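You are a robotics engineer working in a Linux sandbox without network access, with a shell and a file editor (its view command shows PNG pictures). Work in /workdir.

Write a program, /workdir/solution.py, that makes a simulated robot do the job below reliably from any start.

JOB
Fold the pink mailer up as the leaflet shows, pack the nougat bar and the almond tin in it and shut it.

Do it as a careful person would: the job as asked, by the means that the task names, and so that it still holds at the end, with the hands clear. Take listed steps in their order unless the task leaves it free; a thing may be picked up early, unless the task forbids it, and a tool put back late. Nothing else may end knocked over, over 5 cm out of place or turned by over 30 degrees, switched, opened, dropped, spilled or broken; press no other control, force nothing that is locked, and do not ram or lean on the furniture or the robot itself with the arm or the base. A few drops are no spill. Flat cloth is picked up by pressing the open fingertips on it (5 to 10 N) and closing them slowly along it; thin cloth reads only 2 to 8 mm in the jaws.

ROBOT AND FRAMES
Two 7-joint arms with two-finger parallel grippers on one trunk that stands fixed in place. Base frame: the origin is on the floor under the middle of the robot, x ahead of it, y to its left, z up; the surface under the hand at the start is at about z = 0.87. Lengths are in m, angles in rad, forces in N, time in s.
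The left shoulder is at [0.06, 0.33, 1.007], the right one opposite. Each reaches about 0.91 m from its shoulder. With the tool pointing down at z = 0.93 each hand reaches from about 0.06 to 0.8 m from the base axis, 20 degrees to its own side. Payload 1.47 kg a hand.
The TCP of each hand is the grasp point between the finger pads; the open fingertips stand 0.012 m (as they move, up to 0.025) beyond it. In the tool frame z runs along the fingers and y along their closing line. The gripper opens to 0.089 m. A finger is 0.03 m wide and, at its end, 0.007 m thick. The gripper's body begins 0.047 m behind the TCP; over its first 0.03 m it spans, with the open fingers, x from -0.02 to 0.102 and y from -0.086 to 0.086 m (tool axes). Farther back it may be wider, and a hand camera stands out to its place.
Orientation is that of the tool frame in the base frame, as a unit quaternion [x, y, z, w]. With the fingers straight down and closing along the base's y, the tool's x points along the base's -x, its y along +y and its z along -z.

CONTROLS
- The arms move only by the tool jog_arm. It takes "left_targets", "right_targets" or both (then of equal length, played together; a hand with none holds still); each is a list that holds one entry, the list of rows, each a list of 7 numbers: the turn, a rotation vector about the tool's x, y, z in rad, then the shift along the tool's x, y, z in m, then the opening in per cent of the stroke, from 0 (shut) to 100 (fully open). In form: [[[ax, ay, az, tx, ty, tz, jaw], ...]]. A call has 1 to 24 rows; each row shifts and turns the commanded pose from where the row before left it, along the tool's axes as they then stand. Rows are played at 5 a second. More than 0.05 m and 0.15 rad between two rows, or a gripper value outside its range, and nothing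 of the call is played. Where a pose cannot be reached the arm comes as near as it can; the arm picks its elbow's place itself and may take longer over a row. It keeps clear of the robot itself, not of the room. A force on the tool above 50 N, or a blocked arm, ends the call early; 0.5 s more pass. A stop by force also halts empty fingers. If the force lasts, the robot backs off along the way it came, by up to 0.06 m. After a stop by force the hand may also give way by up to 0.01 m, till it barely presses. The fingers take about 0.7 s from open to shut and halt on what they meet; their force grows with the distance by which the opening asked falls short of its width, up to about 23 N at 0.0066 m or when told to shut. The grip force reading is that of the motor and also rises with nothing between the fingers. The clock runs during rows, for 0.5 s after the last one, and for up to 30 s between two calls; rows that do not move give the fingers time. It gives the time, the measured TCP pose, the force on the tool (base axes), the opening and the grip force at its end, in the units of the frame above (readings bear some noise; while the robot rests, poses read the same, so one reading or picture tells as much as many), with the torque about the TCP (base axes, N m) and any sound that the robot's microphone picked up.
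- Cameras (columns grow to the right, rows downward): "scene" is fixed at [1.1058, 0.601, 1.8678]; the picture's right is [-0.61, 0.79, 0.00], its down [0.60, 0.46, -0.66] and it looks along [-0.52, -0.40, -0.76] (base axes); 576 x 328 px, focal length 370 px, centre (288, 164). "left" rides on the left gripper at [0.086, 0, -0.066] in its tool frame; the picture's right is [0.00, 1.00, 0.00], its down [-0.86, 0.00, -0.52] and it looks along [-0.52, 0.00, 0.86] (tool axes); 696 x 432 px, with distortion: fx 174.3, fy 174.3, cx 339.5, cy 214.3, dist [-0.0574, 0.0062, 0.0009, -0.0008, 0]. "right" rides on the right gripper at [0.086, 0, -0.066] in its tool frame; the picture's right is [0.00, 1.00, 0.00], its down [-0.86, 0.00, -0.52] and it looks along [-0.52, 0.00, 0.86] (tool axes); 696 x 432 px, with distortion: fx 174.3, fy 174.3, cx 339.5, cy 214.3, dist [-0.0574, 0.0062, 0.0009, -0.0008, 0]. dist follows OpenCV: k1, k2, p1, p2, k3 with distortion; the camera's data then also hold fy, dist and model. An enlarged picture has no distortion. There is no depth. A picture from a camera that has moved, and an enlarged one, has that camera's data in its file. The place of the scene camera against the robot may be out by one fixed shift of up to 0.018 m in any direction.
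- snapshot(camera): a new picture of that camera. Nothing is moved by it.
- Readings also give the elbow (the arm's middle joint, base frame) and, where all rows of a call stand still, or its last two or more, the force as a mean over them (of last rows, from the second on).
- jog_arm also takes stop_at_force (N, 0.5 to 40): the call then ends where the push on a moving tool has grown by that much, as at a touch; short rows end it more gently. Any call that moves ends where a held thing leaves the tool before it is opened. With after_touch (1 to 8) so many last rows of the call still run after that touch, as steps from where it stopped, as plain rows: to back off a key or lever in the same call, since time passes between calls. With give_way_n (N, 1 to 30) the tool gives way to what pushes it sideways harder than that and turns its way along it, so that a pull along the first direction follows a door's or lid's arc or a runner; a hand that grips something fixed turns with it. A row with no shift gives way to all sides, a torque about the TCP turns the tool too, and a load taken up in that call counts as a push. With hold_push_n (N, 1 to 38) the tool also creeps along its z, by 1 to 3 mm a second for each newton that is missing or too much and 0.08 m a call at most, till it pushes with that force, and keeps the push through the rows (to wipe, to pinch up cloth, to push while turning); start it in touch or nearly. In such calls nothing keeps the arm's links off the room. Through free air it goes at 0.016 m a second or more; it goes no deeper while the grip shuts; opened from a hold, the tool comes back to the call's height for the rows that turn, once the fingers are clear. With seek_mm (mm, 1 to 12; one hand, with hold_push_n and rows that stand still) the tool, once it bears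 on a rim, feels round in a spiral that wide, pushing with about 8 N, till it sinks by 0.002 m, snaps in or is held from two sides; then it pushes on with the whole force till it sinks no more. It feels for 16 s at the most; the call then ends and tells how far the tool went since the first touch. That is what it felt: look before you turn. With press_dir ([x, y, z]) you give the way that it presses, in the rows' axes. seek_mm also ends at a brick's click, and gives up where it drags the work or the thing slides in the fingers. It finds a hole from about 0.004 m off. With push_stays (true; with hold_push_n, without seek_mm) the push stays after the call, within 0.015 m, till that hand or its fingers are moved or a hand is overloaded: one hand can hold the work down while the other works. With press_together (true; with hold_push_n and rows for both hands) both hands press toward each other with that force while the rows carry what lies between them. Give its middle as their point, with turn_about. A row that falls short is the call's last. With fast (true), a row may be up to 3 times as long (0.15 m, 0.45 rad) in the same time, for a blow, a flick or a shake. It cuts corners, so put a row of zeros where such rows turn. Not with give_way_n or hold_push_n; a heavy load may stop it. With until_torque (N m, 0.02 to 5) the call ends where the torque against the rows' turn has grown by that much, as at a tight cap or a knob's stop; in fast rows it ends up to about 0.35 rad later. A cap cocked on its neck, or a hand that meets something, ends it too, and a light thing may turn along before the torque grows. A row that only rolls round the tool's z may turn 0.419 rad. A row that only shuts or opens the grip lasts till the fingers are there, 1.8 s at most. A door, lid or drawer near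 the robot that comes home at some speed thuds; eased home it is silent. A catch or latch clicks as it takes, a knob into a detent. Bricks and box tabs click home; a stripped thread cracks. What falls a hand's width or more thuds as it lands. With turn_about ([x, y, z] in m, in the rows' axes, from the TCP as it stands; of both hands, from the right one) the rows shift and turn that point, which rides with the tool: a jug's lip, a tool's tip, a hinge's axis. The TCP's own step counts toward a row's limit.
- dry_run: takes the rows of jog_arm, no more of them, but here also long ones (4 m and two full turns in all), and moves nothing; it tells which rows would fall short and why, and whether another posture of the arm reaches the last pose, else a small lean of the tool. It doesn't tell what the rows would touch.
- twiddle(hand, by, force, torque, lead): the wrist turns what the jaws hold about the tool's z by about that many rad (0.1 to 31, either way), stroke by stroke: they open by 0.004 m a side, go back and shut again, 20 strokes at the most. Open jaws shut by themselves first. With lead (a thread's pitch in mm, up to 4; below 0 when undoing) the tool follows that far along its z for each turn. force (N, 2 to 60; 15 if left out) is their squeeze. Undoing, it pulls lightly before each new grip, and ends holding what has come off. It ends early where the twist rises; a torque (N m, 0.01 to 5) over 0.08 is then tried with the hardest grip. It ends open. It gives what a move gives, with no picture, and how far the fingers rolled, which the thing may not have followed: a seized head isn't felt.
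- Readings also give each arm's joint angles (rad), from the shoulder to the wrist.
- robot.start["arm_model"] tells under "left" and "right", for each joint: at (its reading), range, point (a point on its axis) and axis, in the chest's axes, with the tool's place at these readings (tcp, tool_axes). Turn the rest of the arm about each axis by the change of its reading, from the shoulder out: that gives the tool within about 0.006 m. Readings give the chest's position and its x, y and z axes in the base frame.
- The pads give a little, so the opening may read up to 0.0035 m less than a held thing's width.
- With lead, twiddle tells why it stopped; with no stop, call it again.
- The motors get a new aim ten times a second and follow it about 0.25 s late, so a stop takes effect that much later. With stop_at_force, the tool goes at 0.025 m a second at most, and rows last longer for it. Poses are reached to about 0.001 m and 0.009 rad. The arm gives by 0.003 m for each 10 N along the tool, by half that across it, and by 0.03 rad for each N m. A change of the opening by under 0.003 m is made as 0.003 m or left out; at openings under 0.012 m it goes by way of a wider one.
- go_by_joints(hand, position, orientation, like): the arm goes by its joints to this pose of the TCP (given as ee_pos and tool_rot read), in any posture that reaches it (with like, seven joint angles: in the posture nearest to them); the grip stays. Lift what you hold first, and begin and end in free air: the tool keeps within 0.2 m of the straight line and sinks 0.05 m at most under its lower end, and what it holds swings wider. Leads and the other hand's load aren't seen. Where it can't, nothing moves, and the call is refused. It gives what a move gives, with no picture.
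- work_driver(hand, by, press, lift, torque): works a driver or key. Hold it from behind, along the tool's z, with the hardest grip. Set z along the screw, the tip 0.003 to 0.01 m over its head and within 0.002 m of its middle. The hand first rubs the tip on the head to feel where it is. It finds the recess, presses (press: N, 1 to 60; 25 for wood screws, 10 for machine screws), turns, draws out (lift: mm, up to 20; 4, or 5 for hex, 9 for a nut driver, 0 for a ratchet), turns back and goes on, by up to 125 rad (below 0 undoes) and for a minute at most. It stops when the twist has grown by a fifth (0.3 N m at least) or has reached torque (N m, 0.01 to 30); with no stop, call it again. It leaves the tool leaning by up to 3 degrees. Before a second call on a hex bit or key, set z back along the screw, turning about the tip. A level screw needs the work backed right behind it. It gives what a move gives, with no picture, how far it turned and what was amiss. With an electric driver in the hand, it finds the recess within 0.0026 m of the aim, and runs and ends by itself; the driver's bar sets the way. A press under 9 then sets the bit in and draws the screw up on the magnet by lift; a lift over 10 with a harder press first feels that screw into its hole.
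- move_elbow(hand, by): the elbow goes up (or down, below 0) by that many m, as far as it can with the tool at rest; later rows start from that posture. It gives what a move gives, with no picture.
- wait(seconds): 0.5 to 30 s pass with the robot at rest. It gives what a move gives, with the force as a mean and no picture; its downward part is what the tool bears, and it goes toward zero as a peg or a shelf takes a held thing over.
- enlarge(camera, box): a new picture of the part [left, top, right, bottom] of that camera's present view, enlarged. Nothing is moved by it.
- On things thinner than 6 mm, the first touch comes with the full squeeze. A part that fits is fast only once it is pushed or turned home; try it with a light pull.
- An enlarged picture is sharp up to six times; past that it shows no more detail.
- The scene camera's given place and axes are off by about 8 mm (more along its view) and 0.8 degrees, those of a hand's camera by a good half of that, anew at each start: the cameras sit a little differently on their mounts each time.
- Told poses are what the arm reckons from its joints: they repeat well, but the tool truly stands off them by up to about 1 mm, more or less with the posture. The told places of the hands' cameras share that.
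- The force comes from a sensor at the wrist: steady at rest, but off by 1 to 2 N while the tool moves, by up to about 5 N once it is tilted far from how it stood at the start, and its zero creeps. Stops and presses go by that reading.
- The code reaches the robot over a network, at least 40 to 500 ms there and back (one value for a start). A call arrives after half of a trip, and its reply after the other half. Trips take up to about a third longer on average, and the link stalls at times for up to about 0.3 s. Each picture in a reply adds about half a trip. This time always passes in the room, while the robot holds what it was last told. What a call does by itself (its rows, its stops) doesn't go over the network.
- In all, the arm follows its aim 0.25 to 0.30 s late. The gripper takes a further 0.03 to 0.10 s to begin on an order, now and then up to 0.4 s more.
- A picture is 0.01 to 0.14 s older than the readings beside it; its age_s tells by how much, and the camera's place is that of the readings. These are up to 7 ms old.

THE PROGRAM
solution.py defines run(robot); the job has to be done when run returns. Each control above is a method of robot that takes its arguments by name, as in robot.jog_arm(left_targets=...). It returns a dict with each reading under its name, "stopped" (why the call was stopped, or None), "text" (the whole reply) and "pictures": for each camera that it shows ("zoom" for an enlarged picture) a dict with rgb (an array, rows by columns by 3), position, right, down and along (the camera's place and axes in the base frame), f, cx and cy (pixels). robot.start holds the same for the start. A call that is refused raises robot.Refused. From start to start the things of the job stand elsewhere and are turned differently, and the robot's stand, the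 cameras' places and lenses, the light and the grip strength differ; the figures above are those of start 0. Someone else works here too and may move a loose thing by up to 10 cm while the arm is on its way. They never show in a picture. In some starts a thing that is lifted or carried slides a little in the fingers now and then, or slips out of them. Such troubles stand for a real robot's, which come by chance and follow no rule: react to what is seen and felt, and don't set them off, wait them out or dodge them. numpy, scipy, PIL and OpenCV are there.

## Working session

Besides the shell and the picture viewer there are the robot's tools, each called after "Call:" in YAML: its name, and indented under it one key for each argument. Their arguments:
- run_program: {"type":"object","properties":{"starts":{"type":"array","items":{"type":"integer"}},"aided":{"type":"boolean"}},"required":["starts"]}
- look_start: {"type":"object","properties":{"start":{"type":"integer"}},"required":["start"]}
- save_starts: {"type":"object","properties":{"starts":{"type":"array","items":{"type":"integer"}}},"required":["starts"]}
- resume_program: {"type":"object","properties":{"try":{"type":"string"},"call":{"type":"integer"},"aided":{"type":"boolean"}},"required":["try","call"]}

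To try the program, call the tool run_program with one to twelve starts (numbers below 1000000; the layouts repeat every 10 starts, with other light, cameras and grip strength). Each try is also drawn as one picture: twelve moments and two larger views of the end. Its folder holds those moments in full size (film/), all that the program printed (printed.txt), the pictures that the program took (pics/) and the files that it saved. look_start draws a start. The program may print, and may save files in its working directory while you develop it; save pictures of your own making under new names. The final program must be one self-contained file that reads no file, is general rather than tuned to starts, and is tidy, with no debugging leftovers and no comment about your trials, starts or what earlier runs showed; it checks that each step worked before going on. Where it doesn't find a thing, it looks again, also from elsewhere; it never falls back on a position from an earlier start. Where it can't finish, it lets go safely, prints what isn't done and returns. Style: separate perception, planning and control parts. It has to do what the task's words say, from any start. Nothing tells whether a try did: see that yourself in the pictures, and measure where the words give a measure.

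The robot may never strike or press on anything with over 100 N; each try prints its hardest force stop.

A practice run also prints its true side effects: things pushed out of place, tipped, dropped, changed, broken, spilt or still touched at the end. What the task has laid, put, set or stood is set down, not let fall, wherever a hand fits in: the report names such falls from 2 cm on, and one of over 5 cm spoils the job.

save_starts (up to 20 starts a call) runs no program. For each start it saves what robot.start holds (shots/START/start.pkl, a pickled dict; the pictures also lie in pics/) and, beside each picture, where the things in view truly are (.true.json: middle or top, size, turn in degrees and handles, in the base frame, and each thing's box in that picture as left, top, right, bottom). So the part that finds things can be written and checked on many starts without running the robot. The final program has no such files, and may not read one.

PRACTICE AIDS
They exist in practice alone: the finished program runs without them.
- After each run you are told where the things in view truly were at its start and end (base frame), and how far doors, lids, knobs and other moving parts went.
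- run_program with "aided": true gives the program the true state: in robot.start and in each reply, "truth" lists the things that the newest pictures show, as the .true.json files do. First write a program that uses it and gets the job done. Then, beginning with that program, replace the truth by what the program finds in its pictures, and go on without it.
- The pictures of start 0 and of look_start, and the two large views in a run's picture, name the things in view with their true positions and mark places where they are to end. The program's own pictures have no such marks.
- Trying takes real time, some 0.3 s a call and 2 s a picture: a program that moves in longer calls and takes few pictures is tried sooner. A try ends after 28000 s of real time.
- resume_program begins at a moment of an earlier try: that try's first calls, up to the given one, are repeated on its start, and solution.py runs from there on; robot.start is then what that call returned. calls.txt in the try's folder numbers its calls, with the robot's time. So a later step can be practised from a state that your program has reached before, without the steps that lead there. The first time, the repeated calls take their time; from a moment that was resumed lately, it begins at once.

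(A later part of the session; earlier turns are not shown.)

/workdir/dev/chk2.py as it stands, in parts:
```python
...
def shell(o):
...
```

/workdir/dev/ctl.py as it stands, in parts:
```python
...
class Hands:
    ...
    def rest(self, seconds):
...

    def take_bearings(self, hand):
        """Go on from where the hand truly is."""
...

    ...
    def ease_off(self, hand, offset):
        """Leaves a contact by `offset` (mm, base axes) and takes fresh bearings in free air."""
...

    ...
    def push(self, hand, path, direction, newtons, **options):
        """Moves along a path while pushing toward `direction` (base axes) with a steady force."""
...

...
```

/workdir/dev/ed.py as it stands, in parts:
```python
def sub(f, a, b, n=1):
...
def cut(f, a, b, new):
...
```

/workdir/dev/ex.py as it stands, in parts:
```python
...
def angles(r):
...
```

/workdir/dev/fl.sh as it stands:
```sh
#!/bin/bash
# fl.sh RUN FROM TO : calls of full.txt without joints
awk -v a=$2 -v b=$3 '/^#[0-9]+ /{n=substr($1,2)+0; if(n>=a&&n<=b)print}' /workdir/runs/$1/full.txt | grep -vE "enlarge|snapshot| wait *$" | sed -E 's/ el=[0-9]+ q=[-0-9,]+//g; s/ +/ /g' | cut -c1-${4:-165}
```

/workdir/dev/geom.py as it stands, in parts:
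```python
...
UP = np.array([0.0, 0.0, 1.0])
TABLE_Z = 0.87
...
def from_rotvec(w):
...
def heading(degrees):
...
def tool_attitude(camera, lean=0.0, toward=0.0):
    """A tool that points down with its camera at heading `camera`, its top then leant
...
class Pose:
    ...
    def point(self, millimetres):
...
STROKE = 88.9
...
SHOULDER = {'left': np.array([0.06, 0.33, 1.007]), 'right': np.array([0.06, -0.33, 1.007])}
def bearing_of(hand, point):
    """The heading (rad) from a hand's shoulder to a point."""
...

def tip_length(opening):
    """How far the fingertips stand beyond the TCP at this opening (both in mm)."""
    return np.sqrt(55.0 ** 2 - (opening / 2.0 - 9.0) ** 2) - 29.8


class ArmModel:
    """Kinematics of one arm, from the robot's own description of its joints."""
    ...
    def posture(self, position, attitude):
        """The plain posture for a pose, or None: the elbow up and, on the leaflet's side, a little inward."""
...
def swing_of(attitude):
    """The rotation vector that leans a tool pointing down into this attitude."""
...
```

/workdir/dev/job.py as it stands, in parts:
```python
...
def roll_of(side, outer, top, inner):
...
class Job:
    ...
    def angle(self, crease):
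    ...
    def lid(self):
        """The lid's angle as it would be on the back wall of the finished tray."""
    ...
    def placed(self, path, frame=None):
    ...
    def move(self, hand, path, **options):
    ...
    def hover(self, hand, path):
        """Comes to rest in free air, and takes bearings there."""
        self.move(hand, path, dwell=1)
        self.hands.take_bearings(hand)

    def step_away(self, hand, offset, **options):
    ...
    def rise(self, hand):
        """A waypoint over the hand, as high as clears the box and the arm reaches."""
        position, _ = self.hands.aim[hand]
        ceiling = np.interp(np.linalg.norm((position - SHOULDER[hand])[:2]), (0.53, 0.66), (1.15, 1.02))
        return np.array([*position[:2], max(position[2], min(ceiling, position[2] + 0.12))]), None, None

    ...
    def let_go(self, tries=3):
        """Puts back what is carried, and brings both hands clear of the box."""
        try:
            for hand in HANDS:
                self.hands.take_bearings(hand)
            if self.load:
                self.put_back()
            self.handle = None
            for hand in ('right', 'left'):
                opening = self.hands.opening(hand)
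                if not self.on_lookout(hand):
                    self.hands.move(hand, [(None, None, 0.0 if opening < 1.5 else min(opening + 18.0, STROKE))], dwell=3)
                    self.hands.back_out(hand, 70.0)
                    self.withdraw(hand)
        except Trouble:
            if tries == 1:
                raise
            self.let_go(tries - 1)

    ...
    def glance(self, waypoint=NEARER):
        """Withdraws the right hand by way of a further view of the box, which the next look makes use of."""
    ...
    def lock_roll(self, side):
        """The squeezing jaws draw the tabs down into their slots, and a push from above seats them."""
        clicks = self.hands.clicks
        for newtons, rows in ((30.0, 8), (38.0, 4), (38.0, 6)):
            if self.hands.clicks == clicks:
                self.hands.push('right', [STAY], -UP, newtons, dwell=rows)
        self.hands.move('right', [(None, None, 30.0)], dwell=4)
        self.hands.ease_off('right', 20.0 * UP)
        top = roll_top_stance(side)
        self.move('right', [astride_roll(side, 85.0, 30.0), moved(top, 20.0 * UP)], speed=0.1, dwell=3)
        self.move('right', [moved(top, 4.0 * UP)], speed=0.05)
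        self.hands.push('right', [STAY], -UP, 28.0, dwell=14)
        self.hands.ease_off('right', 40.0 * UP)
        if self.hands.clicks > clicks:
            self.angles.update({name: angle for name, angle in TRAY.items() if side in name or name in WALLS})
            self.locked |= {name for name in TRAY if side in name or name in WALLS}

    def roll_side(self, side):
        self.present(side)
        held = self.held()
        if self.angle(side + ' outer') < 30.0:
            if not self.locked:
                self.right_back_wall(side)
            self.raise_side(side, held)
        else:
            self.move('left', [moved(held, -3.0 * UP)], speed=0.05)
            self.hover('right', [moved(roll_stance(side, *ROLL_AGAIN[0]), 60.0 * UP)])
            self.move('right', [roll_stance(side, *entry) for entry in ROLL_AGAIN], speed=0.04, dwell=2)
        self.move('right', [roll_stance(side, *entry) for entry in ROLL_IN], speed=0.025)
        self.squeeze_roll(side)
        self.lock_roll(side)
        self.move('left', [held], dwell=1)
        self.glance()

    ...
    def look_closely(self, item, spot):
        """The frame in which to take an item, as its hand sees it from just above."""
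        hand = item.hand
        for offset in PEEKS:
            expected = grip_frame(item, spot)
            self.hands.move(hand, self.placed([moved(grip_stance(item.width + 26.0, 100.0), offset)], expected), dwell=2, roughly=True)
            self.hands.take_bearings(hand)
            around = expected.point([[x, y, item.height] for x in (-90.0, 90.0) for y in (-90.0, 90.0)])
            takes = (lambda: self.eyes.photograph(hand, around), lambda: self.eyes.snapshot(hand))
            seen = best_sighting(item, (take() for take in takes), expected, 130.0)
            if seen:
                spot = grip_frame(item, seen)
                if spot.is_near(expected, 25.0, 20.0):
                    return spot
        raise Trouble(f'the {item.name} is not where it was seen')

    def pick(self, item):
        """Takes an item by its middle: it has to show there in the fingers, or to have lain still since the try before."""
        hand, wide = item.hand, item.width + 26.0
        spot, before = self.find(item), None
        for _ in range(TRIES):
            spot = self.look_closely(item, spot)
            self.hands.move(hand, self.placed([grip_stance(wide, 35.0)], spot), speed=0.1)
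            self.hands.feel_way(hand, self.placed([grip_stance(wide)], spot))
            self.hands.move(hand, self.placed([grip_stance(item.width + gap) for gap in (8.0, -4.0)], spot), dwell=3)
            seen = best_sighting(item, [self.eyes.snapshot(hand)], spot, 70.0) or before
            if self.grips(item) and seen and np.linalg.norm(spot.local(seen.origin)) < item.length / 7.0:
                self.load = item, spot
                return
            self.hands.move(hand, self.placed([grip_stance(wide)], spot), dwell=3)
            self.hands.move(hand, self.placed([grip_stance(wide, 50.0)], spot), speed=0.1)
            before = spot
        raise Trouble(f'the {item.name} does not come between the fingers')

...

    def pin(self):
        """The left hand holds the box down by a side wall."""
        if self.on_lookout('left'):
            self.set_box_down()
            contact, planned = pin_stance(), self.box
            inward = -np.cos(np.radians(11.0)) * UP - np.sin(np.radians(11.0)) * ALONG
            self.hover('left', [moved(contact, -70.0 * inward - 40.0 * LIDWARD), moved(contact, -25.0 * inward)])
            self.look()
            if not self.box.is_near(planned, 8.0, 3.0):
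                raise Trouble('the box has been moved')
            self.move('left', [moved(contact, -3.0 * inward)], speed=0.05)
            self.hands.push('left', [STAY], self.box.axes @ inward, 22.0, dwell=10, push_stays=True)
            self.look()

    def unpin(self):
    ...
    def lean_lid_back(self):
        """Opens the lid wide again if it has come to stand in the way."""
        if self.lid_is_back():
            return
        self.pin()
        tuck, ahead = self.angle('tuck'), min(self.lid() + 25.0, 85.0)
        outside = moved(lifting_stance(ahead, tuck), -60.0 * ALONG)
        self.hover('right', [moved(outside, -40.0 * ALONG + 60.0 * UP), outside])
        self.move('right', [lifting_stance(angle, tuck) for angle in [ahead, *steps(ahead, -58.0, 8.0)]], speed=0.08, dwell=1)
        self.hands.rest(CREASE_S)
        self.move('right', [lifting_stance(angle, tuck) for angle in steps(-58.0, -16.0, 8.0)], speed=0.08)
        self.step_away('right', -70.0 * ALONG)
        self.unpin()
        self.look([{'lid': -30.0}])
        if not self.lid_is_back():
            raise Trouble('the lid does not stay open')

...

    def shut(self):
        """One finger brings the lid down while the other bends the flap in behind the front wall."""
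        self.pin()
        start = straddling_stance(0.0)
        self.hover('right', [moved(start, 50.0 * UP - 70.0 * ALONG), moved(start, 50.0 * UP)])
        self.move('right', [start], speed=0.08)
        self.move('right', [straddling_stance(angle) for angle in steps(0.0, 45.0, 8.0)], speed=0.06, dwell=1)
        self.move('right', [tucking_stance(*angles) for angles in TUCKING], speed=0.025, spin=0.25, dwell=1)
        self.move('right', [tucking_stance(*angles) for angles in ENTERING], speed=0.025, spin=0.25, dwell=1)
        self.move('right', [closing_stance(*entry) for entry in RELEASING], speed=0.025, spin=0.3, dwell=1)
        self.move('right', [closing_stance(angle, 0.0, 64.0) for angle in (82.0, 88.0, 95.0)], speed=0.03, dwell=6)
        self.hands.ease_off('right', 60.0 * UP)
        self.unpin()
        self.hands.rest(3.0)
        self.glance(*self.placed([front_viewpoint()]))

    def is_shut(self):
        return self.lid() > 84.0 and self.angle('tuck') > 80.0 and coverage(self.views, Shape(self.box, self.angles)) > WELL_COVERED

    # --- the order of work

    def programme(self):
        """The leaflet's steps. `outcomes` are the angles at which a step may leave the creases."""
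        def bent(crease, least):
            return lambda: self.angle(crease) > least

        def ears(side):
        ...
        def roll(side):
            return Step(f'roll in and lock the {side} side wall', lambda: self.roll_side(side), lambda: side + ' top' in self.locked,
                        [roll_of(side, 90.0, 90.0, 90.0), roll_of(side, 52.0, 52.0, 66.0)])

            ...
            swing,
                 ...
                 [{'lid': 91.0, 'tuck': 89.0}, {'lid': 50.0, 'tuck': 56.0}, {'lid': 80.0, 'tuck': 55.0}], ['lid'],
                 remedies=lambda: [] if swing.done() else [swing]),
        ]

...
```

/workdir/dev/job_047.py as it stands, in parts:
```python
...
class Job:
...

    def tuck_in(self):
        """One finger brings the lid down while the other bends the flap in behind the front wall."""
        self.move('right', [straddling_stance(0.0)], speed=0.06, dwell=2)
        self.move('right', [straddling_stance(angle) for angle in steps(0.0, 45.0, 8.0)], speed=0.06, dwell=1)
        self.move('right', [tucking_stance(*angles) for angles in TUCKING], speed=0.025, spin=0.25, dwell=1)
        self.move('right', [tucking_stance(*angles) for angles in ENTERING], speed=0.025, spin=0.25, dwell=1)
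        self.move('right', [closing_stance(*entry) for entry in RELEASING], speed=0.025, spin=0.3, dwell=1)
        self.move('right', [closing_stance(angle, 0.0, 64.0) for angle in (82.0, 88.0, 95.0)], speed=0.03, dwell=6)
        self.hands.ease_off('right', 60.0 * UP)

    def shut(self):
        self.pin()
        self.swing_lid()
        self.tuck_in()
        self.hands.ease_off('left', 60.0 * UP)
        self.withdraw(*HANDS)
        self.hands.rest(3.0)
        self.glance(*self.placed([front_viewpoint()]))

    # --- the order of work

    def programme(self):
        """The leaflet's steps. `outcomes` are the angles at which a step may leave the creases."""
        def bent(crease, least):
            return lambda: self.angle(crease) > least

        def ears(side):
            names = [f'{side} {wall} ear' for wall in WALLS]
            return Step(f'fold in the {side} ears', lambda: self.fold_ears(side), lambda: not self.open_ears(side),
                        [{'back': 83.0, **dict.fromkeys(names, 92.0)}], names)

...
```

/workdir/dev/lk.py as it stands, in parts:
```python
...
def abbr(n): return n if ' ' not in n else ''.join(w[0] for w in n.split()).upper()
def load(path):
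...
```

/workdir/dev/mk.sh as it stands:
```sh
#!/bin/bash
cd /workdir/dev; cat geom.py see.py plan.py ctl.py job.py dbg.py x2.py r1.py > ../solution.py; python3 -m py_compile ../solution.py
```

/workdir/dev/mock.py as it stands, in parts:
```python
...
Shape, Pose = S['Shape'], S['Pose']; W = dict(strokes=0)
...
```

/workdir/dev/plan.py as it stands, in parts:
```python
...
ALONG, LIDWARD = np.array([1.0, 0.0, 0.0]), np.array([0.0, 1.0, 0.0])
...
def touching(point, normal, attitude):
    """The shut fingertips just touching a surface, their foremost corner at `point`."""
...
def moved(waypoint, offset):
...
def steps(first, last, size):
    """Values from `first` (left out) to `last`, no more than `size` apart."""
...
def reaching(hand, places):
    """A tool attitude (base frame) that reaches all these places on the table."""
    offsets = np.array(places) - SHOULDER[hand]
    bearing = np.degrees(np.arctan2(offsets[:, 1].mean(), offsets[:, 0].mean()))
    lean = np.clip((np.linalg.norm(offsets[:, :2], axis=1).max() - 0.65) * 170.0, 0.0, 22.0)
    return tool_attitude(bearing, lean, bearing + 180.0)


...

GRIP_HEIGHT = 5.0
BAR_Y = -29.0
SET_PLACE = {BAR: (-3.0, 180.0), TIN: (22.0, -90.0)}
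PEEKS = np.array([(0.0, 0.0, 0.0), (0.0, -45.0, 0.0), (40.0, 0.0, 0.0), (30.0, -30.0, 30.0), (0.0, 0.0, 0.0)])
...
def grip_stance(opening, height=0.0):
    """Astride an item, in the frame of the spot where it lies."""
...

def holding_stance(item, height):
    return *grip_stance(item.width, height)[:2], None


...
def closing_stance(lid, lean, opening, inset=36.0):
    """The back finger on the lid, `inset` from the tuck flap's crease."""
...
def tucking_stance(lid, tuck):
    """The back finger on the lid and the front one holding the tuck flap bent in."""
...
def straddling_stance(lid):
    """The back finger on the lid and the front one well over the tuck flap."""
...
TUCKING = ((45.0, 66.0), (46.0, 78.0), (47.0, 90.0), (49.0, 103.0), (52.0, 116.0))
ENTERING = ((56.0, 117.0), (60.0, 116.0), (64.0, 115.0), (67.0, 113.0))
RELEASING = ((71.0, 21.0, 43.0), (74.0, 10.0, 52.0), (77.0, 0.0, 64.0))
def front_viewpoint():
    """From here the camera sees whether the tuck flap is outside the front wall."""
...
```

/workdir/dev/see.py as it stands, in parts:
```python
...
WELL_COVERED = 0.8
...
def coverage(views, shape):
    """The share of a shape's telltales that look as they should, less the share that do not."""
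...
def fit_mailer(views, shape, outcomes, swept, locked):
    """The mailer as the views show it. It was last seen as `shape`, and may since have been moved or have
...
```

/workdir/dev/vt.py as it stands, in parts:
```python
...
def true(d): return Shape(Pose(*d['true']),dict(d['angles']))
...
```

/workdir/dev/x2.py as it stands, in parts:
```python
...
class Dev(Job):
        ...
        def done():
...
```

```bash
cd /workdir/dev; ./fl.sh 057_start45 376 417 170
```

```text
#376 849s hover:2<crease_tuck:4 r tip=[-28. 111.2 253.1] F=[0 0 0] op=61.2 
#377 850s crease_tuck:5 r tip=[-28.1 104.4 193.6] F=[0 0 0] op=61.2 
#378 853s crease_tuck:6 r tip=[-28. 105. 193.9] F=[1 0 1] op=3.2 
#379 856s crease_tuck:10 r tip=[-28.4 133. 131.8] F=[-1 3 5] op=2.7 tuck=117 lid=-62 
#381 865s crease_tuck:13 r tip=[-28.4 115.8 172.9] F=[0 2 3] op=3.2 tuck=69 lid=-41 
#382 866s crease_tuck:14 r tip=[-28. 115.1 173.1] F=[1 0 0] op=49.5 tuck=67 lid=-33 
#383 868s crease_tuck:15 r tip=[-27.8 91.1 220.1] F=[0 0 0] op=49.5 
#384 872s withdraw:1<crease_tuck:16 r tip=[-295.2 88.7 269.1] F=[0 0 0] op=49.5 
#385 L44 r moved=[-1.2 -0.7],-0 err=[-1.2 -1.9],-0.2 cov=0.80 lid=-30/-33 tuck=66/67
#386 879s hover:2<swing_lid:5 r tip=[-27.2 139.3 168.4] F=[0 0 0] op=0.0 
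#387 881s swing_lid:6 r tip=[-28.3 141.2 97.6] F=[1 0 0] op=0.0 
#388 885s swing_lid:7 r tip=[-29.3 -1.4 127.9] F=[0 1 0] op=0.0 off=[ -9.1 -42.1],27 lid=16 tuck=64 back=91 STOP stopped in row 14 (left hand): the held 
#389 887s let_go:11 r tip=[-29.3 -1.3 127.9] F=[0 0 0] op=0.0 off=[-10.9 -46.1],26 lid=14 
#390 889s let_go:12 r tip=[-29.5 45.4 180.2] F=[1 0 0] op=0.0 off=[-10.9 -46.1],26 lid=10 
#391 893s withdraw:1<let_go:13 r tip=[-293.2 88. 268.4] F=[0 0 0] op=0.0 off=[-11.2 -46. ],26 RW=76 lid=6 
#392 894s withdraw:4<let_go:13 go_by_joints r tip=[-294.3 88. 268.2] F=[0 0 0] op=0.0 off=[-11.2 -46. ],26 
#393 896s let_go:11 l tip=[100.1 1.5 37. ] F=[0 0 0] op=78.8 off=[-12.9 -47.5],25 LT=90 
#394 898s let_go:12 l tip=[117.1 1.2 105.1] F=[-1 0 0] op=78.8 off=[-12.9 -47.5],25 RW=74 
#395 903s withdraw:1<let_go:13 l tip=[227.7 60.8 306.2] F=[-1 0 0] op=78.8 off=[-12.8 -47.5],25 
#399 survey [530. 110.] 115
#402 922s look_from:2<survey:2 l tip=[ 10. -2.2 307. ] F=[-1 0 0] op=78.8 off=[-174.8 77.7],9 
#404 924s withdraw:1<look_from:4 l tip=[ 87.1 116.2 306.8] F=[-1 0 0] op=78.8 off=[-174.8 77.8],9 
#405 926s look_from:2<survey:2 r tip=[-385.4 143.1 269.2] F=[1 0 0] op=0.0 off=[-174.9 77.8],9 
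#407 928s withdraw:1<look_from:4 r tip=[-407.2 286.3 269.1] F=[1 0 0] op=0.0 off=[-174.8 77.8],9 
#407 survey [580. -40.] 115
#411 L45 lr moved=[-13. -49.8],25 err=[-1.1 -2.1],-0.2 cov=0.93 lid=7/5
#412 939s hover:2<pin:6 l tip=[106.3 -0.2 87. ] F=[-1 0 0] op=59.5 
#413 L46 r moved=[ 0.5 -0.3],0 err=[-0.5 -2.4],-0.0 cov=0.87 
#414 941s pin:10<lean_lid_back:4 l tip=[100.7 -0. 65.1] F=[-1 0 0] op=59.5 
#415 944s pin:11<lean_lid_back:4 l tip=[95.9 -2. 62.3] F=[ 8 1 21] op=62.0 
#416 L47 r moved=[-2.5 -0.4],0 err=[-0.7 -2.8],-0.2 cov=0.82 
#417 949s hover:2<lean_lid_back:7 r tip=[-159.2 7.2 203.6] F=[1 0 0] op=0.0 
```

```bash
cd /workdir/dev; grep -n "click" /workdir/runs/057_start4[017]/log.txt | cut -c15-140; echo; for d in /workdir/runs/054_start*; do grep click $d/log.txt | sed -E 's/.*(#[0-9]+ [a-z_]+:[0-9]+).*heard/\1/' | tr '\n' ';'; echo; done; ./fl.sh 057_start40 218 262 150
```

```text
057_start40/log.txt:38:  !! #250 squeeze_roll:5<roll_side:12 heard: click, click
057_start41/log.txt:37:  !! #266 lock_roll:5<roll_side:13 heard: click, click
057_start41/log.txt:48:  !! #329 lock_roll:5<roll_side:13 heard: click, click

#226 lock_roll:5: click, click;#265 lock_roll:5: click, click;
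#272 lock_roll:5: click, click;#310 lock_roll:5: click, click;
#234 lock_roll:5: click, click;#271 lock_roll:5: click, click;
#270 lock_roll:5: click, click;#306 lock_roll:5: click, click;
#247 lock_roll:5: click, click;#286 lock_roll:5: click, click;
#245 lock_roll:5: click, click;#284 lock_roll:5: click, click;
#277 lock_roll:5: click, click;#317 lock_roll:5: click, click;
#261 lock_roll:5: click, click;#300 lock_roll:5: click, click;
#262 lock_roll:5: click, click;#301 lock_roll:5: click, click;
#267 lock_roll:5: click, click;#303 lock_roll:5: click, click;
#218 539s raise_side:2<roll_side:6 l tip=[ 58.8 -55.7 53.9] F=[-1 -1 -1] op=2.7 front=83 RO=4 back=86 
#219 541s hover:2<raise_side:5 r tip=[-250.9 -16.1 16.3] F=[-1 0 -1] op=0.0 
#220 543s raise_side:6<roll_side:6 r tip=[-207.1 -15.3 16.4] F=[-1 0 -1] op=0.0 
#221 545s raise_side:8<roll_side:6 l tip=[ 52.3 -56.6 32.2] F=[-1 0 3] op=2.7 LI=6 front=90 LT=7 RO=1 LO=13 
#222 550s raise_side:9<roll_side:6 r tip=[-97.9 -15.6 113.6] F=[-1 0 0] op=0.0 LO=83 
#223 554s raise_side:10<roll_side:6 r tip=[-63.6 -0.4 60.7] F=[-1 -1 1] op=61.2 LT=76 LI=12 LO=90 LBE=91 
#224 557s roll_side:11 r tip=[-79.3 -0.4 28.9] F=[ 2 -1 0] op=22.8 LT=98 LI=63 LFE=90 
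#225 558s squeeze_roll:3<roll_side:12 r tip=[-83. -1.1 30.7] F=[4 0 0] op=23.1 LI=65 LBE=89 
#226 561s squeeze_roll:5<roll_side:12 r tip=[-85.6 -1. 32. ] F=[0 1 2] op=9.6 LT=70 LI=110 
#227 562s squeeze_roll:9<roll_side:12 r tip=[-85.5 -0.9 32. ] F=[1 0 1] op=9.6 
#228 564s roll_side:13 r tip=[-85.5 -0.7 30.9] F=[ 0 -1 -1] op=29.7 LT=77 LI=102 
#229 566s roll_side:13 r tip=[-85.1 -0.6 110.5] F=[ 0 -1 -1] op=29.7 
#230 568s roll_side:14 l tip=[ 53.2 -56.2 32.4] F=[-2 -1 -1] op=2.7 
#231 570s look_from:2<glance:3 r tip=[-194.7 54. 267.5] F=[ 1 -1 -1] op=29.7 
#233 573s withdraw:1<look_from:4 r tip=[-300.6 91.9 267. ] F=[ 0 -1 0] op=29.7 
#234 575s withdraw:4<look_from:4 go_by_joints r tip=[-299.3 92.5 267.8] F=[ 0 -1 -1] op=29.7 
#235 L23 rr moved=[0.7 0.4],-0 err=[-0.3 -0.2],-0.0 cov=0.85 LI=90/101 LO=90/90 LT=90/78
#236 580s let_go:11 l tip=[ 52.1 -56.4 32.8] F=[-2 -1 -1] op=20.7 
#237 582s let_go:12 l tip=[ 52.7 -56.5 102.8] F=[-2 -1 -1] op=20.7 
#238 587s withdraw:1<let_go:13 l tip=[220.4 53.8 297.7] F=[-1 -1 0] op=20.7 
#240 L24 lr moved=[ 0.1 -0.3],-0 err=[-0.5 -0.6],-0.1 cov=0.90 LFE=96/90 LI=90/101 LO=90/90 LT=92/78
#241 595s hover:2<take_handle:6 l tip=[ 51.9 -56.2 81.9] F=[-2 -1 -1] op=30.0 
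#242 598s take_handle:7<present:5 l tip=[ 51.7 -56. 31.5] F=[-1 -1 -1] op=30.0 
#243 601s take_handle:8<present:5 l tip=[ 51.6 -56. 32.1] F=[-1 0 2] op=2.7 
#244 L25 r moved=[-0.3 0.7],-0 err=[-0.8 -0.3],0.1 cov=0.77 LFE=96/90 LI=90/101 LT=92/78
#245 604s roll_side:8 l tip=[ 52. -56.3 32. ] F=[0 1 5] op=2.7 
#246 606s hover:2<roll_side:9 r tip=[-131.8 -0.9 124.2] F=[-1 0 -1] op=66.0 
#247 612s roll_side:10 r tip=[-63.3 0.3 60.3] F=[ 0 0 -1] op=60.0 
#248 614s roll_side:11 r tip=[-79.2 0.7 29.2] F=[ 0 0 -1] op=22.8 LT=79 LI=100 
#249 615s squeeze_roll:3<roll_side:12 r tip=[-84.4 0.2 30.5] F=[ 0 -1 -1] op=22.8 
#250 617s squeeze_roll:5<roll_side:12 r tip=[-84.8 0.4 31. ] F=[ 1 -2 -1] op=9.6 
#251 618s squeeze_roll:9<roll_side:12 r tip=[-85. 0.3 30.7] F=[ 0 -1 -1] op=9.6 
#252 621s lock_roll:5<roll_side:13 r tip=[-84.8 -1.4 29. ] F=[-3 10 29] op=9.6 
#253 623s lock_roll:5<roll_side:13 r tip=[-84.6 -4.6 18.8] F=[-3 7 31] op=9.6 LT=81 back=88 
#254 625s lock_roll:5<roll_side:13 r tip=[-84.6 -6.7 7.6] F=[-3 3 31] op=9.3 LI=97 LT=83 
#255 627s lock_roll:6<roll_side:13 r tip=[-85. -7.3 7.8] F=[ 0 0 -1] op=30.3 
#256 629s lock_roll:7<roll_side:13 r tip=[-85.5 0.5 6.3] F=[ 0 -1 -1] op=30.3 
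#257 631s lock_roll:9<roll_side:13 r tip=[-83.4 0.1 84.8] F=[-1 -1 -1] op=0.0 
#258 633s lock_roll:10<roll_side:13 r tip=[-83.3 -0.2 69.2] F=[ 0 -1 -1] op=0.0 
#259 636s lock_roll:11<roll_side:13 r tip=[-82.1 -0.9 64.9] F=[-2 11 27] op=0.0 LT=94 LI=86 
#260 638s lock_roll:12<roll_side:13 r tip=[-83.4 -0.1 87.3] F=[-1 -1 -1] op=0.0 
#261 640s roll_side:14 l tip=[ 51.6 -56.9 32. ] F=[-2 -1 2] op=2.7 
#262 642s look_from:2<glance:3 r tip=[-195.2 51.4 269. ] F=[ 0 -1 0] op=0.0 
```

```bash
cd /workdir/dev; grep -E "^#(24|27|28) " /workdir/runs/057_start48/full.txt | cut -c1-200; cat kk.py | head -23; cat lk.py; grep -n "^def \|^class \|    def " see.py | tr '\n' ' ' | cut -c1-2500
```

```text
#24 40s look_closely:5<pick:5  r tip=[-267.6 -311.5  113.9] F=[0 0 0] op=61.6 el=113 q=-8,55,0,28,-0,95,59 off=[ 2.9 -0.9],-0  
#27 43s pick:6<park_bar:2  r tip=[-261.3 -322.6   66.7] F=[0 0 0] op=61.6 el=110 q=-8,62,1,23,-0,94,62 off=[ 2.9 -0.9],-0  
#28 45s let_go:11  r tip=[-261.3 -322.6   72. ] F=[0 0 0] op=79.7 el=110 q=-8,62,1,23,-0,94,62 off=[ 2.9 -0.9],-0  
exec(open('/workdir/dev/chk2.py').read())
def plain(hand, p, R, seed=None):
    A = ARMS[hand]; lim = A.limits.copy(); A.limits = lim.copy(); A.limits[6] = [-9, 9]
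    w = p - 0.2 * R[:, 2] - A.points[0]; b = np.arctan2(w[1], w[0])
    q = seed if seed is not None else np.array([b, 0.2, 0, 1.5, 0, 1.4, wrap(b - twist_of(R))])
    A.limits[2] = [-0.0501, 0.0501]
    q = A.inverse(p, R, q); 
    if q is None:
        q = np.array([b, 0.2, 0, 1.5, 0, 1.4, wrap(b - twist_of(R))])
        for _ in range(4):
            r = A.inverse(p, R, q + np.random.randn(7) * 0.2)
            if r is not None: q = r; break
        else: q = None
    A.limits = lim
    if q is None: return None, None
    pts = A.forward(q)[2]
    return q, np.linalg.norm(pts[5] - SHOULDER[hand])
def report(hand, box, named):
    q = None; out = []
    for tag, w in named:
        q, d = plain(hand, box.point(w[0]), box.axes @ w[1], q)
        out.append(f'{tag}:X' if q is None else f'{tag}:{np.degrees(q[6]):.0f}/{d*100:.0f}')
    print(f'{box.origin[:2]} {np.degrees(box.yaw):.0f}', ' '.join(out))
import pickle, glob, sys, time
src = ''.join(open(f'/workdir/dev/{f}.py').read() for f in ('geom','see','plan','ctl','job'))
exec(src)
np.set_printoptions(precision=1, suppress=True, linewidth=200)
def abbr(n): return n if ' ' not in n else ''.join(w[0] for w in n.split()).upper()
def load(path):
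    d = pickle.load(open(path if path.startswith('/') else '/workdir/runs/' + path, 'rb'))
    vs = []
    for v in d['views']:
        V = View(dict(v['picture'], rgb=cv2.imdecode(v['picture']['rgb'], 1)), v['camera'], v['tool'], v['balls']); V.correct(d['errors'][v['camera']]); vs.append(V)
    d['views'] = vs
    return d
def draw(views, shapes, out='/tmp/a.png', h=420):
    ims = []
    for v in views:
        im = np.ascontiguousarray(v.picture['rgb'][:, :, ::-1])
        for s, c in zip(shapes, ((0, 255, 0), (255, 200, 0), (0, 255, 255))):
            for p in Outline(v, s).pixels: cv2.circle(im, tuple(int(round(x)) for x in p), 1, c, -1)
        ims.append(cv2.resize(im, (int(im.shape[1] * h / im.shape[0]), h)))
    cv2.imwrite(out, np.hstack(ims))
def shutlooks():
    for f in sorted(glob.glob('/workdir/runs/04[3-9]*/look*.pkl') + glob.glob('/workdir/runs/05*/look*.pkl')):
        d = pickle.load(open(f, 'rb'))
        if d['tag'] == 'look' and d['outcomes'] and d['outcomes'][0].get('lid') == 91.0: yield f
11:def axes_of(picture): 15:def distorted(lens, rays): 26:def hand_balls(position, attitude, opening, whole): 34:def sample(image, pixels): 42:class View: 45:    def __init__(self, picture, camera, tool, balls): 54:    def correct(self, error): 59:    def project(self, points): 62:    def votes(self): 74:    def shows(self, points): 94:def panel_samples(): 123:def frames(shape): 129:def in_space(placing, panels, points): 133:def outline_points(shape): 137:def in_sight(view, placing, samples): 154:class Outline: 157:    def __init__(self, view, shape): 173:    def project(self, placing, offset=0.0): 176:    def match(self, slack): 195:def agreement(views, shape, slack): 210:def changed(shape, creases, change): 216:def edge_equations(view, shape, creases, slack):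 224:def edge_slopes(outline, moves): 228:def refine(views, shape, leeway, slacks=(6.0, 4.0, 2.5, 1.5, 1.5)): 243:def telltales(view, shape): 257:def search(views, shape, reach, turns): 272:def coverage(views, shape): 279:def sweep(views, shape, crease, low, high): 288:def fit_mailer(views, shape, outcomes, swept, locked): 291:    def settled(trial): 294:    def best(trials): 298:    def with_lid(trial): 302:    def fitted(angles): 322:def calibrate(views, shape): 349:def square(half, step): 354:def patch_mean(image, patch): 358:def bar_likeness(view, pixels, step): 368:def tin_likeness(view, pixels, step): 381:def spot_item(item, view, near, reach, step, turns): 395:def best_sighting(item, views, near, reach): 405:class Eyes: 408:    def __init__(self, robot, hands): 417:    def view(self, picture, camera): 423:    def snapshot(self, camera): 426:    def photograph(self, hand, points): 
```

```bash
cd /workdir/dev; for d in /workdir/runs/054_start*; do tail -4 $d/log.txt | grep " L[0-9]" | sed -E 's/.*moved/moved/' | cut -c1-110 | tr '\n' '|'; echo; done; sed -n '/^def fit_mailer/,/^def coverage/p' see.py | head -70
```

```text
moved=[-0.2 -1.3],-0 err=[-0.8 -2.3],-0.3 cov=0.72 lid=29/27|moved=[0.3 0.7],0 err=[-0.5 -1.3],-0.2 cov=0.96 lid=94/91 tuck=89/88|
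moved=[-0.4 -2.1],1 err=[-0.8 -2.6],0.1 cov=0.69 lid=29/26|moved=[-0.1  0.1],-0 err=[-0.2 -2.7],0.0 cov=0.94 lid=94/91 tuck=89/88|
moved=[-0.2 -0.1],-0 err=[-1.2 -0.6],-0.2 cov=0.66 lid=29/26|moved=[ 1.4 -1.1],0 err=[ 0.4 -1.6],0.0 cov=0.92 lid=94/91 tuck=89/88|
moved=[-0.5 -0.1],-0 err=[-0.3  0.1],0.2 cov=0.71 lid=28/25|moved=[ 0.3 -0.9],0 err=[ 0.4 -0.8],0.2 cov=0.91 lid=93/91 tuck=89/88|
moved=[-0.2 -1.3],0 err=[-0.6 -0.9],-0.2 cov=0.73 lid=28/25|moved=[ 1. -0.],0 err=[ 0.1 -1.1],-0.0 cov=0.95 lid=95/91 tuck=89/88|
moved=[ 0.  -2.2],-0 err=[-0.4 -2.3],-0.4 cov=0.58 lid=28/26|moved=[0.4 0.7],0 err=[ 0.3 -1.5],0.0 cov=0.92 lid=94/91 tuck=89/88|
moved=[ 0.2 -3.5],1 err=[-1.  -1.5],0.1 cov=0.66 lid=28/24|moved=[-0.2  0. ],-0 err=[-1.  -1.5],0.0 cov=0.93 lid=94/91 tuck=89/88|
moved=[-0.4 -2.7],1 err=[-1.3 -1.6],0.1 cov=0.72 lid=28/24|moved=[0.4 0.6],-0 err=[-1.1 -0.6],0.1 cov=0.94 lid=94/91 tuck=89/88|
moved=[ 0.4 -1.8],1 err=[-0.4 -1.3],0.4 cov=0.71 lid=31/27|moved=[0.1 0.3],-0 err=[-0.1 -1. ],0.1 cov=0.94 lid=95/91 tuck=89/88|
moved=[-0.4 -0.1],-0 err=[-0.5 -0.9],-0.2 cov=0.71 lid=29/26|moved=[ 0.8 -0.4],0 err=[ 0.3 -1.2],0.0 cov=0.93 lid=94/91 tuck=89/88|
def fit_mailer(views, shape, outcomes, swept, locked):
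    """The mailer as the views show it. It was last seen as `shape`, and may since have been moved or have
    come to one of the `outcomes`; the creases in `swept` may stand at any angle, those `locked` are known."""
    def settled(trial):
        return refine(views, trial, {name: LEEWAY.get(name, 5.0) for name in trial.angles if name not in locked})

    def best(trials):
        scores = [agreement(views, trial, 2.5)[0] for trial in trials]
        return trials[int(np.argmax(np.array(scores) - 1.5 * np.arange(len(scores))))]

    def with_lid(trial):
        lid = trial.angles.get('lid')
        return trial if lid is None else sweep(views, trial, 'lid', lid - 28.0, lid + 28.0)

    def fitted(angles):
        first = Shape(shape.box, angles)
        elsewhere = search(views, first, 120.0, np.arange(-40.0, 41.0, 8.0))
        places = [first] if elsewhere.box.is_near(first.box, 11.0, 5.0) else [first, elsewhere]
        box = best([settled(with_lid(place)) for place in places]).box
        beside = [Pose(*box.point([x, 0.0, 0.0]), box.yaw) for x in (0.0, -8.0, 8.0)]
        box = best([settled(with_lid(Shape(place, angles))) for place in beside]).box
        trial = best([settled(with_lid(Shape(box, guess))) for guess in guesses])
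        for crease in swept:
            trial = sweep(views, trial, crease, -44.0, 116.0)
        return settled(trial)

    guesses, fits = [{**shape.angles, **outcome} for outcome in [*outcomes, {}]], []
    for angles in guesses:
        fits.append(fitted(angles))
        if coverage(views, fits[-1]) > WELL_COVERED:
            break
    return best(fits)


def calibrate(views, shape):
    """The place of the flat blank and the error of each hand's camera, from views of many sides."""
    stiffness = np.diag(1.0 / np.array([50.0, 50.0, 10.0] + 2 * ([3.0] * 3 + [0.3] * 3)) ** 2)
    total = np.zeros(15)
    for slack in (8.0, 6.0, 4.0, 2.5, 1.5, 1.2, 1.2):
        normal, pull = stiffness.copy(), -stiffness @ total
        for view in views:
            first = 3 + 6 * HANDS.index(view.camera)
            view.correct(total[first:first + 6])
            outline, offsets, weights, own = edge_equations(view, shape, [], slack)
            moves = []
            for step in np.eye(6):
                view.correct(total[first:first + 6] + 0.1 * step)
                moves.append(outline.project(frames(shape)))
            slopes = np.zeros((len(offsets), 15))
            slopes[:, :3], slopes[:, first:first + 6] = own, edge_slopes(outline, moves)
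            normal, pull = normal + slopes.T @ (weights[:, None] * slopes), pull + slopes.T @ (weights * offsets)
        change = np.linalg.solve(normal, pull)
        shape, total = changed(shape, [], change), total + change
    return shape, dict(zip(HANDS, total[3:].reshape(2, 6)))


# ----------------------------------------------------------------------------------------
# Perception: the bar and the tin, by the print on their tops
# ----------------------------------------------------------------------------------------


def square(half, step):
    line = np.arange(-int(half / step), int(half / step) + 1) * step
    return np.meshgrid(line, line)


def patch_mean(image, patch):
    return cv2.filter2D(image, -1, (patch / patch.sum()).astype(np.float32), borderType=cv2.BORDER_REPLICATE)
```

```bash
cd /workdir/dev; cat > t9.py <<'E'
exec(open('lk.py').read())
st = pickle.load(open('/workdir/shots/0/start.pkl','rb'))
A = ArmModel(st, 'right')
for h in (0.03, 0.13):
  for d in (0.62, 0.65, 0.67, 0.69, 0.71, 0.73, 0.75, 0.77, 0.79):
    out = []
    for lean in (0, 5, 10, 15, 20, 25, 30):
        R = tool_attitude(0, lean, 180); p = np.array([0.06 + d, -0.33, 0.87 + h]) - R[:, 2] * 0.022
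        q = A.posture(p, R); out.append('  X' if q is None else f'{np.degrees(q[3]):3.0f}')
    print(h, d, *out)
import json
for s in range(10):
    t = json.load(open(glob.glob(f'/workdir/shots/{s}/pics/*scene.true.json')[0]))
    t = t if isinstance(t, list) else t.get('things', t)
    g = {x['name']: x for x in t}
    b, n, m = g['nougat bar'], g['almond tin'], g['pink mailer']
    print(s, 'bar', np.round(np.array(b['centre'][:2])*1000), round(b['yaw']), f"{np.hypot(b['centre'][0]-.06, b['centre'][1]+.33):.3f}", 'tin', np.round(np.array(n['centre'][:2])*1000), f"{np.hypot(n['centre'][0]-.06, n['centre'][1]-.33):.3f}", 'box', np.round(np.array(m['centre'][:2])*1000), round(m['yaw']))
E
python3 t9.py
```

```text
0.03 0.62  81  89  97 104 110 115 121
0.03 0.65  70  79  88  95 102 108 113
0.03 0.67  60  72  81  89  96 103 108
0.03 0.69  47  63  74  83  90  97 103
0.03 0.71   X  51  65  75  84  91  97
0.03 0.73   X   X  54  67  77  85  91
0.03 0.75   X   X  36  57  68  77  85
0.03 0.77   X   X   X  41  58  69  78
0.03 0.79   X   X   X   X  44  59  69
0.13 0.62  66  77  85  93 100 107 113
0.13 0.65  50  65  75  84  92  99 106
0.13 0.67  23  54  68  78  86  94 101
0.13 0.69   X  38  58  70  80  88  95
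0.13 0.71   X   X  45  61  73  82  89
0.13 0.73   X   X   X  49  64  75  83
0.13 0.75   X   X   X   X  53  66  76
0.13 0.77   X   X   X   X  35  56  68
0.13 0.79   X   X   X   X   X  41  58
0 bar [ 662. -239.] 75 0.609 tin [640. 388.] 0.583 box [603.  62.] 165
1 bar [ 583. -240.] 17 0.531 tin [583. 416.] 0.530 box [524.  31.] 9
2 bar [ 625. -327.] -94 0.565 tin [660. 272.] 0.603 box [ 581. -102.] -49
3 bar [ 640. -449.] 168 0.592 tin [658. 260.] 0.602 box [621. -38.] 68
4 bar [ 671. -126.] 48 0.644 tin [689. 443.] 0.639 box [517. 129.] 162
5 bar [ 573. -273.] -9 0.516 tin [632. 357.] 0.573 box [554.  50.] 154
6 bar [ 605. -338.] 13 0.545 tin [597. 300.] 0.538 box [578.  -3.] 42
7 bar [ 618. -272.] -21 0.561 tin [587. 368.] 0.528 box [576.  13.] -4
8 bar [ 709. -371.] -71 0.650 tin [688. 252.] 0.633 box [637. -24.] 55
9 bar [ 597. -204.] 16 0.552 tin [635. 418.] 0.582 box [571.  84.] 49
```

```bash
cd /workdir/dev; cp job.py job_057.py; cp plan.py plan_057.py; cat > /tmp/e.py <<'E'
from ed import *
sub('plan.py', '''    """A tool attitude (base frame) that reaches all these places on the table."""
    offsets = np.array(places) - SHOULDER[hand]
    bearing = np.degrees(np.arctan2(offsets[:, 1].mean(), offsets[:, 0].mean()))
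    lean = np.clip((np.linalg.norm(offsets[:, :2], axis=1).max() - 0.65) * 170.0, 0.0, 22.0)
    return tool_attitude(bearing, lean, bearing + 180.0)
''', '''    """A tool attitude (base frame) that reaches all these places on or just over the table."""
    bearing = np.degrees(bearing_of(hand, np.mean(places, 0)))
    stretch = max(range_of(hand, place) + 0.3 * (place[2] - TABLE_Z) for place in places)
    return tool_attitude(bearing, np.clip((stretch - 0.65) * 170.0, 0.0, 26.0), bearing + 180.0)
''')
sub('geom.py', '''def tip_length(opening):''', '''def range_of(hand, point):
    """How far a point is from a hand's shoulder, seen from above."""
    return np.linalg.norm((point - SHOULDER[hand])[:2])


def tip_length(opening):''')
sub('job.py', "np.interp(np.linalg.norm((position - SHOULDER[hand])[:2]), (0.53", "np.interp(range_of(hand, position), (0.53")
sub('plan.py', '''GRIP_HEIGHT = 5.0
''', '''GRIP_HEIGHT = 5.0
UPRIGHT_REACH = 0.675
''')
sub('plan.py', '''def holding_stance(item, height):''', '''def peek(item, spot, offset):
    """The waypoint (base frame) from which a hand looks at an item before it takes it."""
    tcp, attitude, opening = grip_stance(item.width + 26.0, 100.0)
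    position = spot.point(tcp + offset)
    return position, from_rotvec(swing_of(reaching(item.hand, [position]))) @ spot.axes @ attitude, opening


def well_within_reach(item, spot):
    excess = range_of(item.hand, spot.origin) - UPRIGHT_REACH + 0.05
    return Pose(*(spot.origin - excess * heading(np.degrees(bearing_of(item.hand, spot.origin)))), spot.yaw)


def holding_stance(item, height):''')
sub('job.py', '''            self.hands.move(hand, self.placed([moved(grip_stance(item.width + 26.0, 100.0), offset)], expected), dwell=2, roughly=True)
''', '''            self.hands.move(hand, [peek(item, expected, offset)], dwell=2, roughly=True)
''')
sub('job.py', '''    def pick(self, item):''', '''    def slide(self, item, spot, goal):
        """Moves an item over the table under a fingertip."""
        hand = item.hand
        contact = touching(item.height * UP, UP, spot.axes.T @ reaching(hand, [spot.point(80.0 * UP), goal.origin]))
        self.hands.move(hand, self.placed([moved(contact, 50.0 * UP), moved(contact, 15.0 * UP)], spot), speed=0.1, dwell=1)
        self.hands.move(hand, self.placed([moved(contact, -6.0 * UP)], spot), stop_at_force=4.0)
        self.hands.push(hand, self.placed([contact], goal), -UP, 8.0, speed=0.05)
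        self.hands.ease_off(hand, 60.0 * UP)

    def pick(self, item):''')
sub('job.py', '''            spot = self.look_closely(item, spot)
''', '''            spot = self.look_closely(item, spot)
            if range_of(hand, spot.origin) > UPRIGHT_REACH:
                far, spot = spot, well_within_reach(item, spot)
                self.slide(item, far, spot)
                continue
''')
sub('job.py', '''        self.move(hand, path, dwell=1)
        self.hands.take_bearings(hand)
''', '''        self.move(hand, path, dwell=1, roughly=True)
        self.hands.take_bearings(hand)
''')
sub('job.py', '''                    self.hands.move(hand, [(None, None, 0.0 if opening < 1.5 else min(opening + 18.0, STROKE))], dwell=3)
''', '''                    wider = 0.0 if opening < 1.5 else min(opening + 18.0, STROKE)
                    self.hands.move(hand, [(None, None, wider)], dwell=3, roughly=True)
''')
sub('job.py', '''        clicks = self.hands.clicks
        for newtons, rows in ((30.0, 8), (38.0, 4), (38.0, 6)):
            if self.hands.clicks == clicks:
''', '''        for newtons, rows in ((30.0, 8), (38.0, 4), (38.0, 6)):
            if not self.hands.clicks:
''')
sub('job.py', '''        if self.hands.clicks > clicks:
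''', '''        if self.hands.clicks:
            self.hands.clicks = 0
''')
sub('job.py', "if self.angle(side + ' outer') < 30.0:", "if self.angle(side + ' top') < 30.0:")
sub('job.py', "roll_of(side, 52.0, 52.0, 66.0)])", "roll_of(side, 52.0, 52.0, 66.0), roll_of(side, 42.0, 4.0, 4.0)])")
sub('job.py', '''    def pin(self):
''', '''    def pin(self, newtons=22.0):
''')
sub('job.py', "self.box.axes @ inward, 22.0, dwell=10", "self.box.axes @ inward, newtons, dwell=10")
sub('job.py', '''        self.pin()
        tuck, ahead = self.angle('tuck'), min(self.lid() + 25.0, 85.0)
''', '''        self.pin(34.0)
        tuck, ahead = self.angle('tuck'), min(self.lid() + 25.0, 62.0)
''')
cut('job.py', '    def shut(self):', '    # --- the order of work', '''    def tuck_in(self):
        """One finger brings the lid down while the other bends the flap in behind the front wall."""
        start = straddling_stance(0.0)
        self.hover('right', [moved(start, 50.0 * UP - 70.0 * ALONG), moved(start, 50.0 * UP)])
        self.move('right', [start], speed=0.08)
        self.move('right', [straddling_stance(angle) for angle in steps(0.0, 45.0, 8.0)], speed=0.06, dwell=1)
        self.move('right', [tucking_stance(*angles) for angles in TUCKING], speed=0.025, spin=0.25, dwell=1)
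        self.move('right', [tucking_stance(*angles) for angles in ENTERING], speed=0.025, spin=0.25, dwell=1)
        self.move('right', [closing_stance(*entry) for entry in RELEASING], speed=0.025, spin=0.3, dwell=1)

    def shut(self):
        self.pin()
        if self.flap_is_in():
            above = closing_stance(62.0, 0.0, 64.0)
            self.hover('right', [moved(above, 30.0 * UP - 70.0 * ALONG), above])
        else:
            self.tuck_in()
        self.move('right', [closing_stance(angle, 0.0, 64.0) for angle in (82.0, 88.0, 95.0)], speed=0.03, dwell=6)
        self.hands.ease_off('right', 60.0 * UP)
        self.unpin()
        self.hands.rest(3.0)
        self.glance(*self.placed([front_viewpoint()]))

    def flap_is_in(self):
        return self.lid() > 68.0 and self.angle('tuck') > 80.0

    def is_shut(self):
        return self.flap_is_in() and self.lid() > 89.0 and coverage(self.views, Shape(self.box, self.angles)) > WELL_COVERED

''')
sub('job.py', "remedies=lambda: [] if swing.done() else [swing])", "remedies=lambda: [] if swing.done() or self.flap_is_in() else [swing])")
E
python3 /tmp/e.py; grep -n "def cut" -A3 ed.py; cp r_full.py r1.py; ./mk.sh; python3 mock.py 2>&1 | tail -5; grep -n "^#29[0-9] \|^#28[0-9] " /workdir/runs/057_start47/log.txt | cut -c1-220; cat t6.py t7.py
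```

```text
3:def cut(f, a, b, new):
4-    s = open('/workdir/dev/' + f).read(); i = s.index(a); j = s.index(b, i); open('/workdir/dev/' + f, 'w').write(s[:i] + new + s[j:])
#346 L42 r moved=[0. 0.],0  cov=0.90 lid=25
== #346 773s shut the lid
#362 L43 rlr moved=[0. 0.],0  cov=0.90 lid=91 tuck=89
END #362 817s

51:#296 L30 lr moved=[ 1.3 -2. ],0 err=[ 1.1 -2. ],0.1 cov=0.85 LI=90/1 LO=91/42 LT=91/1
exec(open('lk.py').read())
for f in shutlooks():
    d = load(f); oc = [{'lid': 91.0, 'tuck': 89.0}, {'lid': 50.0, 'tuck': 56.0}, {'lid': 80.0, 'tuck': 55.0}]
    s = fit_mailer(d['views'], Shape(Pose(*d['prior']), {**d['prior_angles'], 'lid': 25.0} if d['prior_angles']['lid'] < 0 else d['prior_angles']), oc, ['lid'], d['locked'])
    print(f[14:], f"{s.angles['lid']:.0f}/{d['angles']['lid']:.0f} {s.angles['tuck']:.0f}/{d['angles']['tuck']:.0f} {coverage(d['views'], s):.2f}")
exec(open('lk.py').read())
for f in sorted(glob.glob('/workdir/runs/04[3-9]*/look*.pkl')):
    d0 = pickle.load(open(f,'rb'))
    if not d0['tag'].startswith('tray'): continue
    d = load(f); item = BAR if 'bar' in d['tag'] else TIN; box = Pose(*d['found'])
    near = Pose(*box.point(CARD*UP), box.yaw); out=[]
    for v in d['views']:
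        rough,_ = spot_item(item, v, near, 64.0, 4.0, np.arange(0.,180.,8.))
        s,l = spot_item(item, v, rough, 10.0, 1.0, np.arange(-8.,8.1,1.))
        out.append(f'{v.camera[0]}{l:.2f}@{box.local(s.origin)[0]:.0f},{box.local(s.origin)[1]:.0f}')
    print(f[14:25], f[-6:-4], item.name[-3:], ' '.join(out))Traceback (most recent call last):
  File "/tmp/e.py", line 1, in <module>
    from ed import *
ModuleNotFoundError: No module named 'ed'
```

```bash
cd /workdir/dev; PYTHONPATH=. python3 /tmp/e.py; ./mk.sh; python3 mock.py 2>&1 | tail -2; cat > t10.py <<'E'
exec(open('lk.py').read())
for f in ['057_start47/look30.pkl', '057_start47/look31.pkl', '057_start47/look33.pkl', '057_start40/look23.pkl', '057_start40/look24.pkl'] + [p for p in sorted(glob.glob('/workdir/runs/054_start3[0-3]/look*.pkl')) if any('left outer' in o or 'right outer' in o for o in pickle.load(open(p,'rb')).get('outcomes', ()))]:
    d = load(f); side = 'left' if not d['outcomes'] or 'left outer' in d['outcomes'][0] else 'right'
    oc = [roll_of(side, 90.0, 90.0, 90.0), roll_of(side, 52.0, 52.0, 66.0), roll_of(side, 42.0, 4.0, 4.0)]
    pa = d['prior_angles'] if '47/' not in f else {k: v for k, v in d['prior_angles'].items() if k not in oc[0]}
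    s = fit_mailer(d['views'], Shape(Pose(*d['prior']), pa), oc, [], d['locked'])
    print(f[-22:], ' '.join(f"{abbr(k)}={s.angles.get(k, 0):.0f}/{d['angles'].get(k, -99):.0f}" for k in oc[0]), f"{coverage(d['views'], s):.2f}")
E
python3 t10.py
```

```text
END #362 817s

057_start47/look30.pkl LO=38/42 LT=4/1 LI=4/1 0.92
057_start47/look31.pkl LO=39/41 LT=2/1 LI=2/1 0.83
057_start47/look33.pkl LO=89/33 LT=90/-0 LI=90/0 0.83
057_start40/look23.pkl LO=90/90 LT=90/78 LI=90/101 0.85
057_start40/look24.pkl LO=90/90 LT=92/78 LI=90/101 0.90
054_start30/look22.pkl LO=90/90 LT=90/93 LI=90/86 0.82
054_start30/look25.pkl RO=90/90 RT=90/93 RI=90/86 0.92
054_start31/look27.pkl LO=90/90 LT=90/91 LI=90/88 0.86
054_start31/look30.pkl RO=90/90 RT=90/93 RI=90/86 0.89
054_start32/look23.pkl LO=90/90 LT=90/93 LI=90/86 0.84
054_start32/look26.pkl RO=90/90 RT=90/93 RI=90/86 0.92
054_start33/look27.pkl LO=90/90 LT=90/93 LI=90/86 0.80
054_start33/look30.pkl RO=90/90 RT=90/93 RI=90/86 0.93
```

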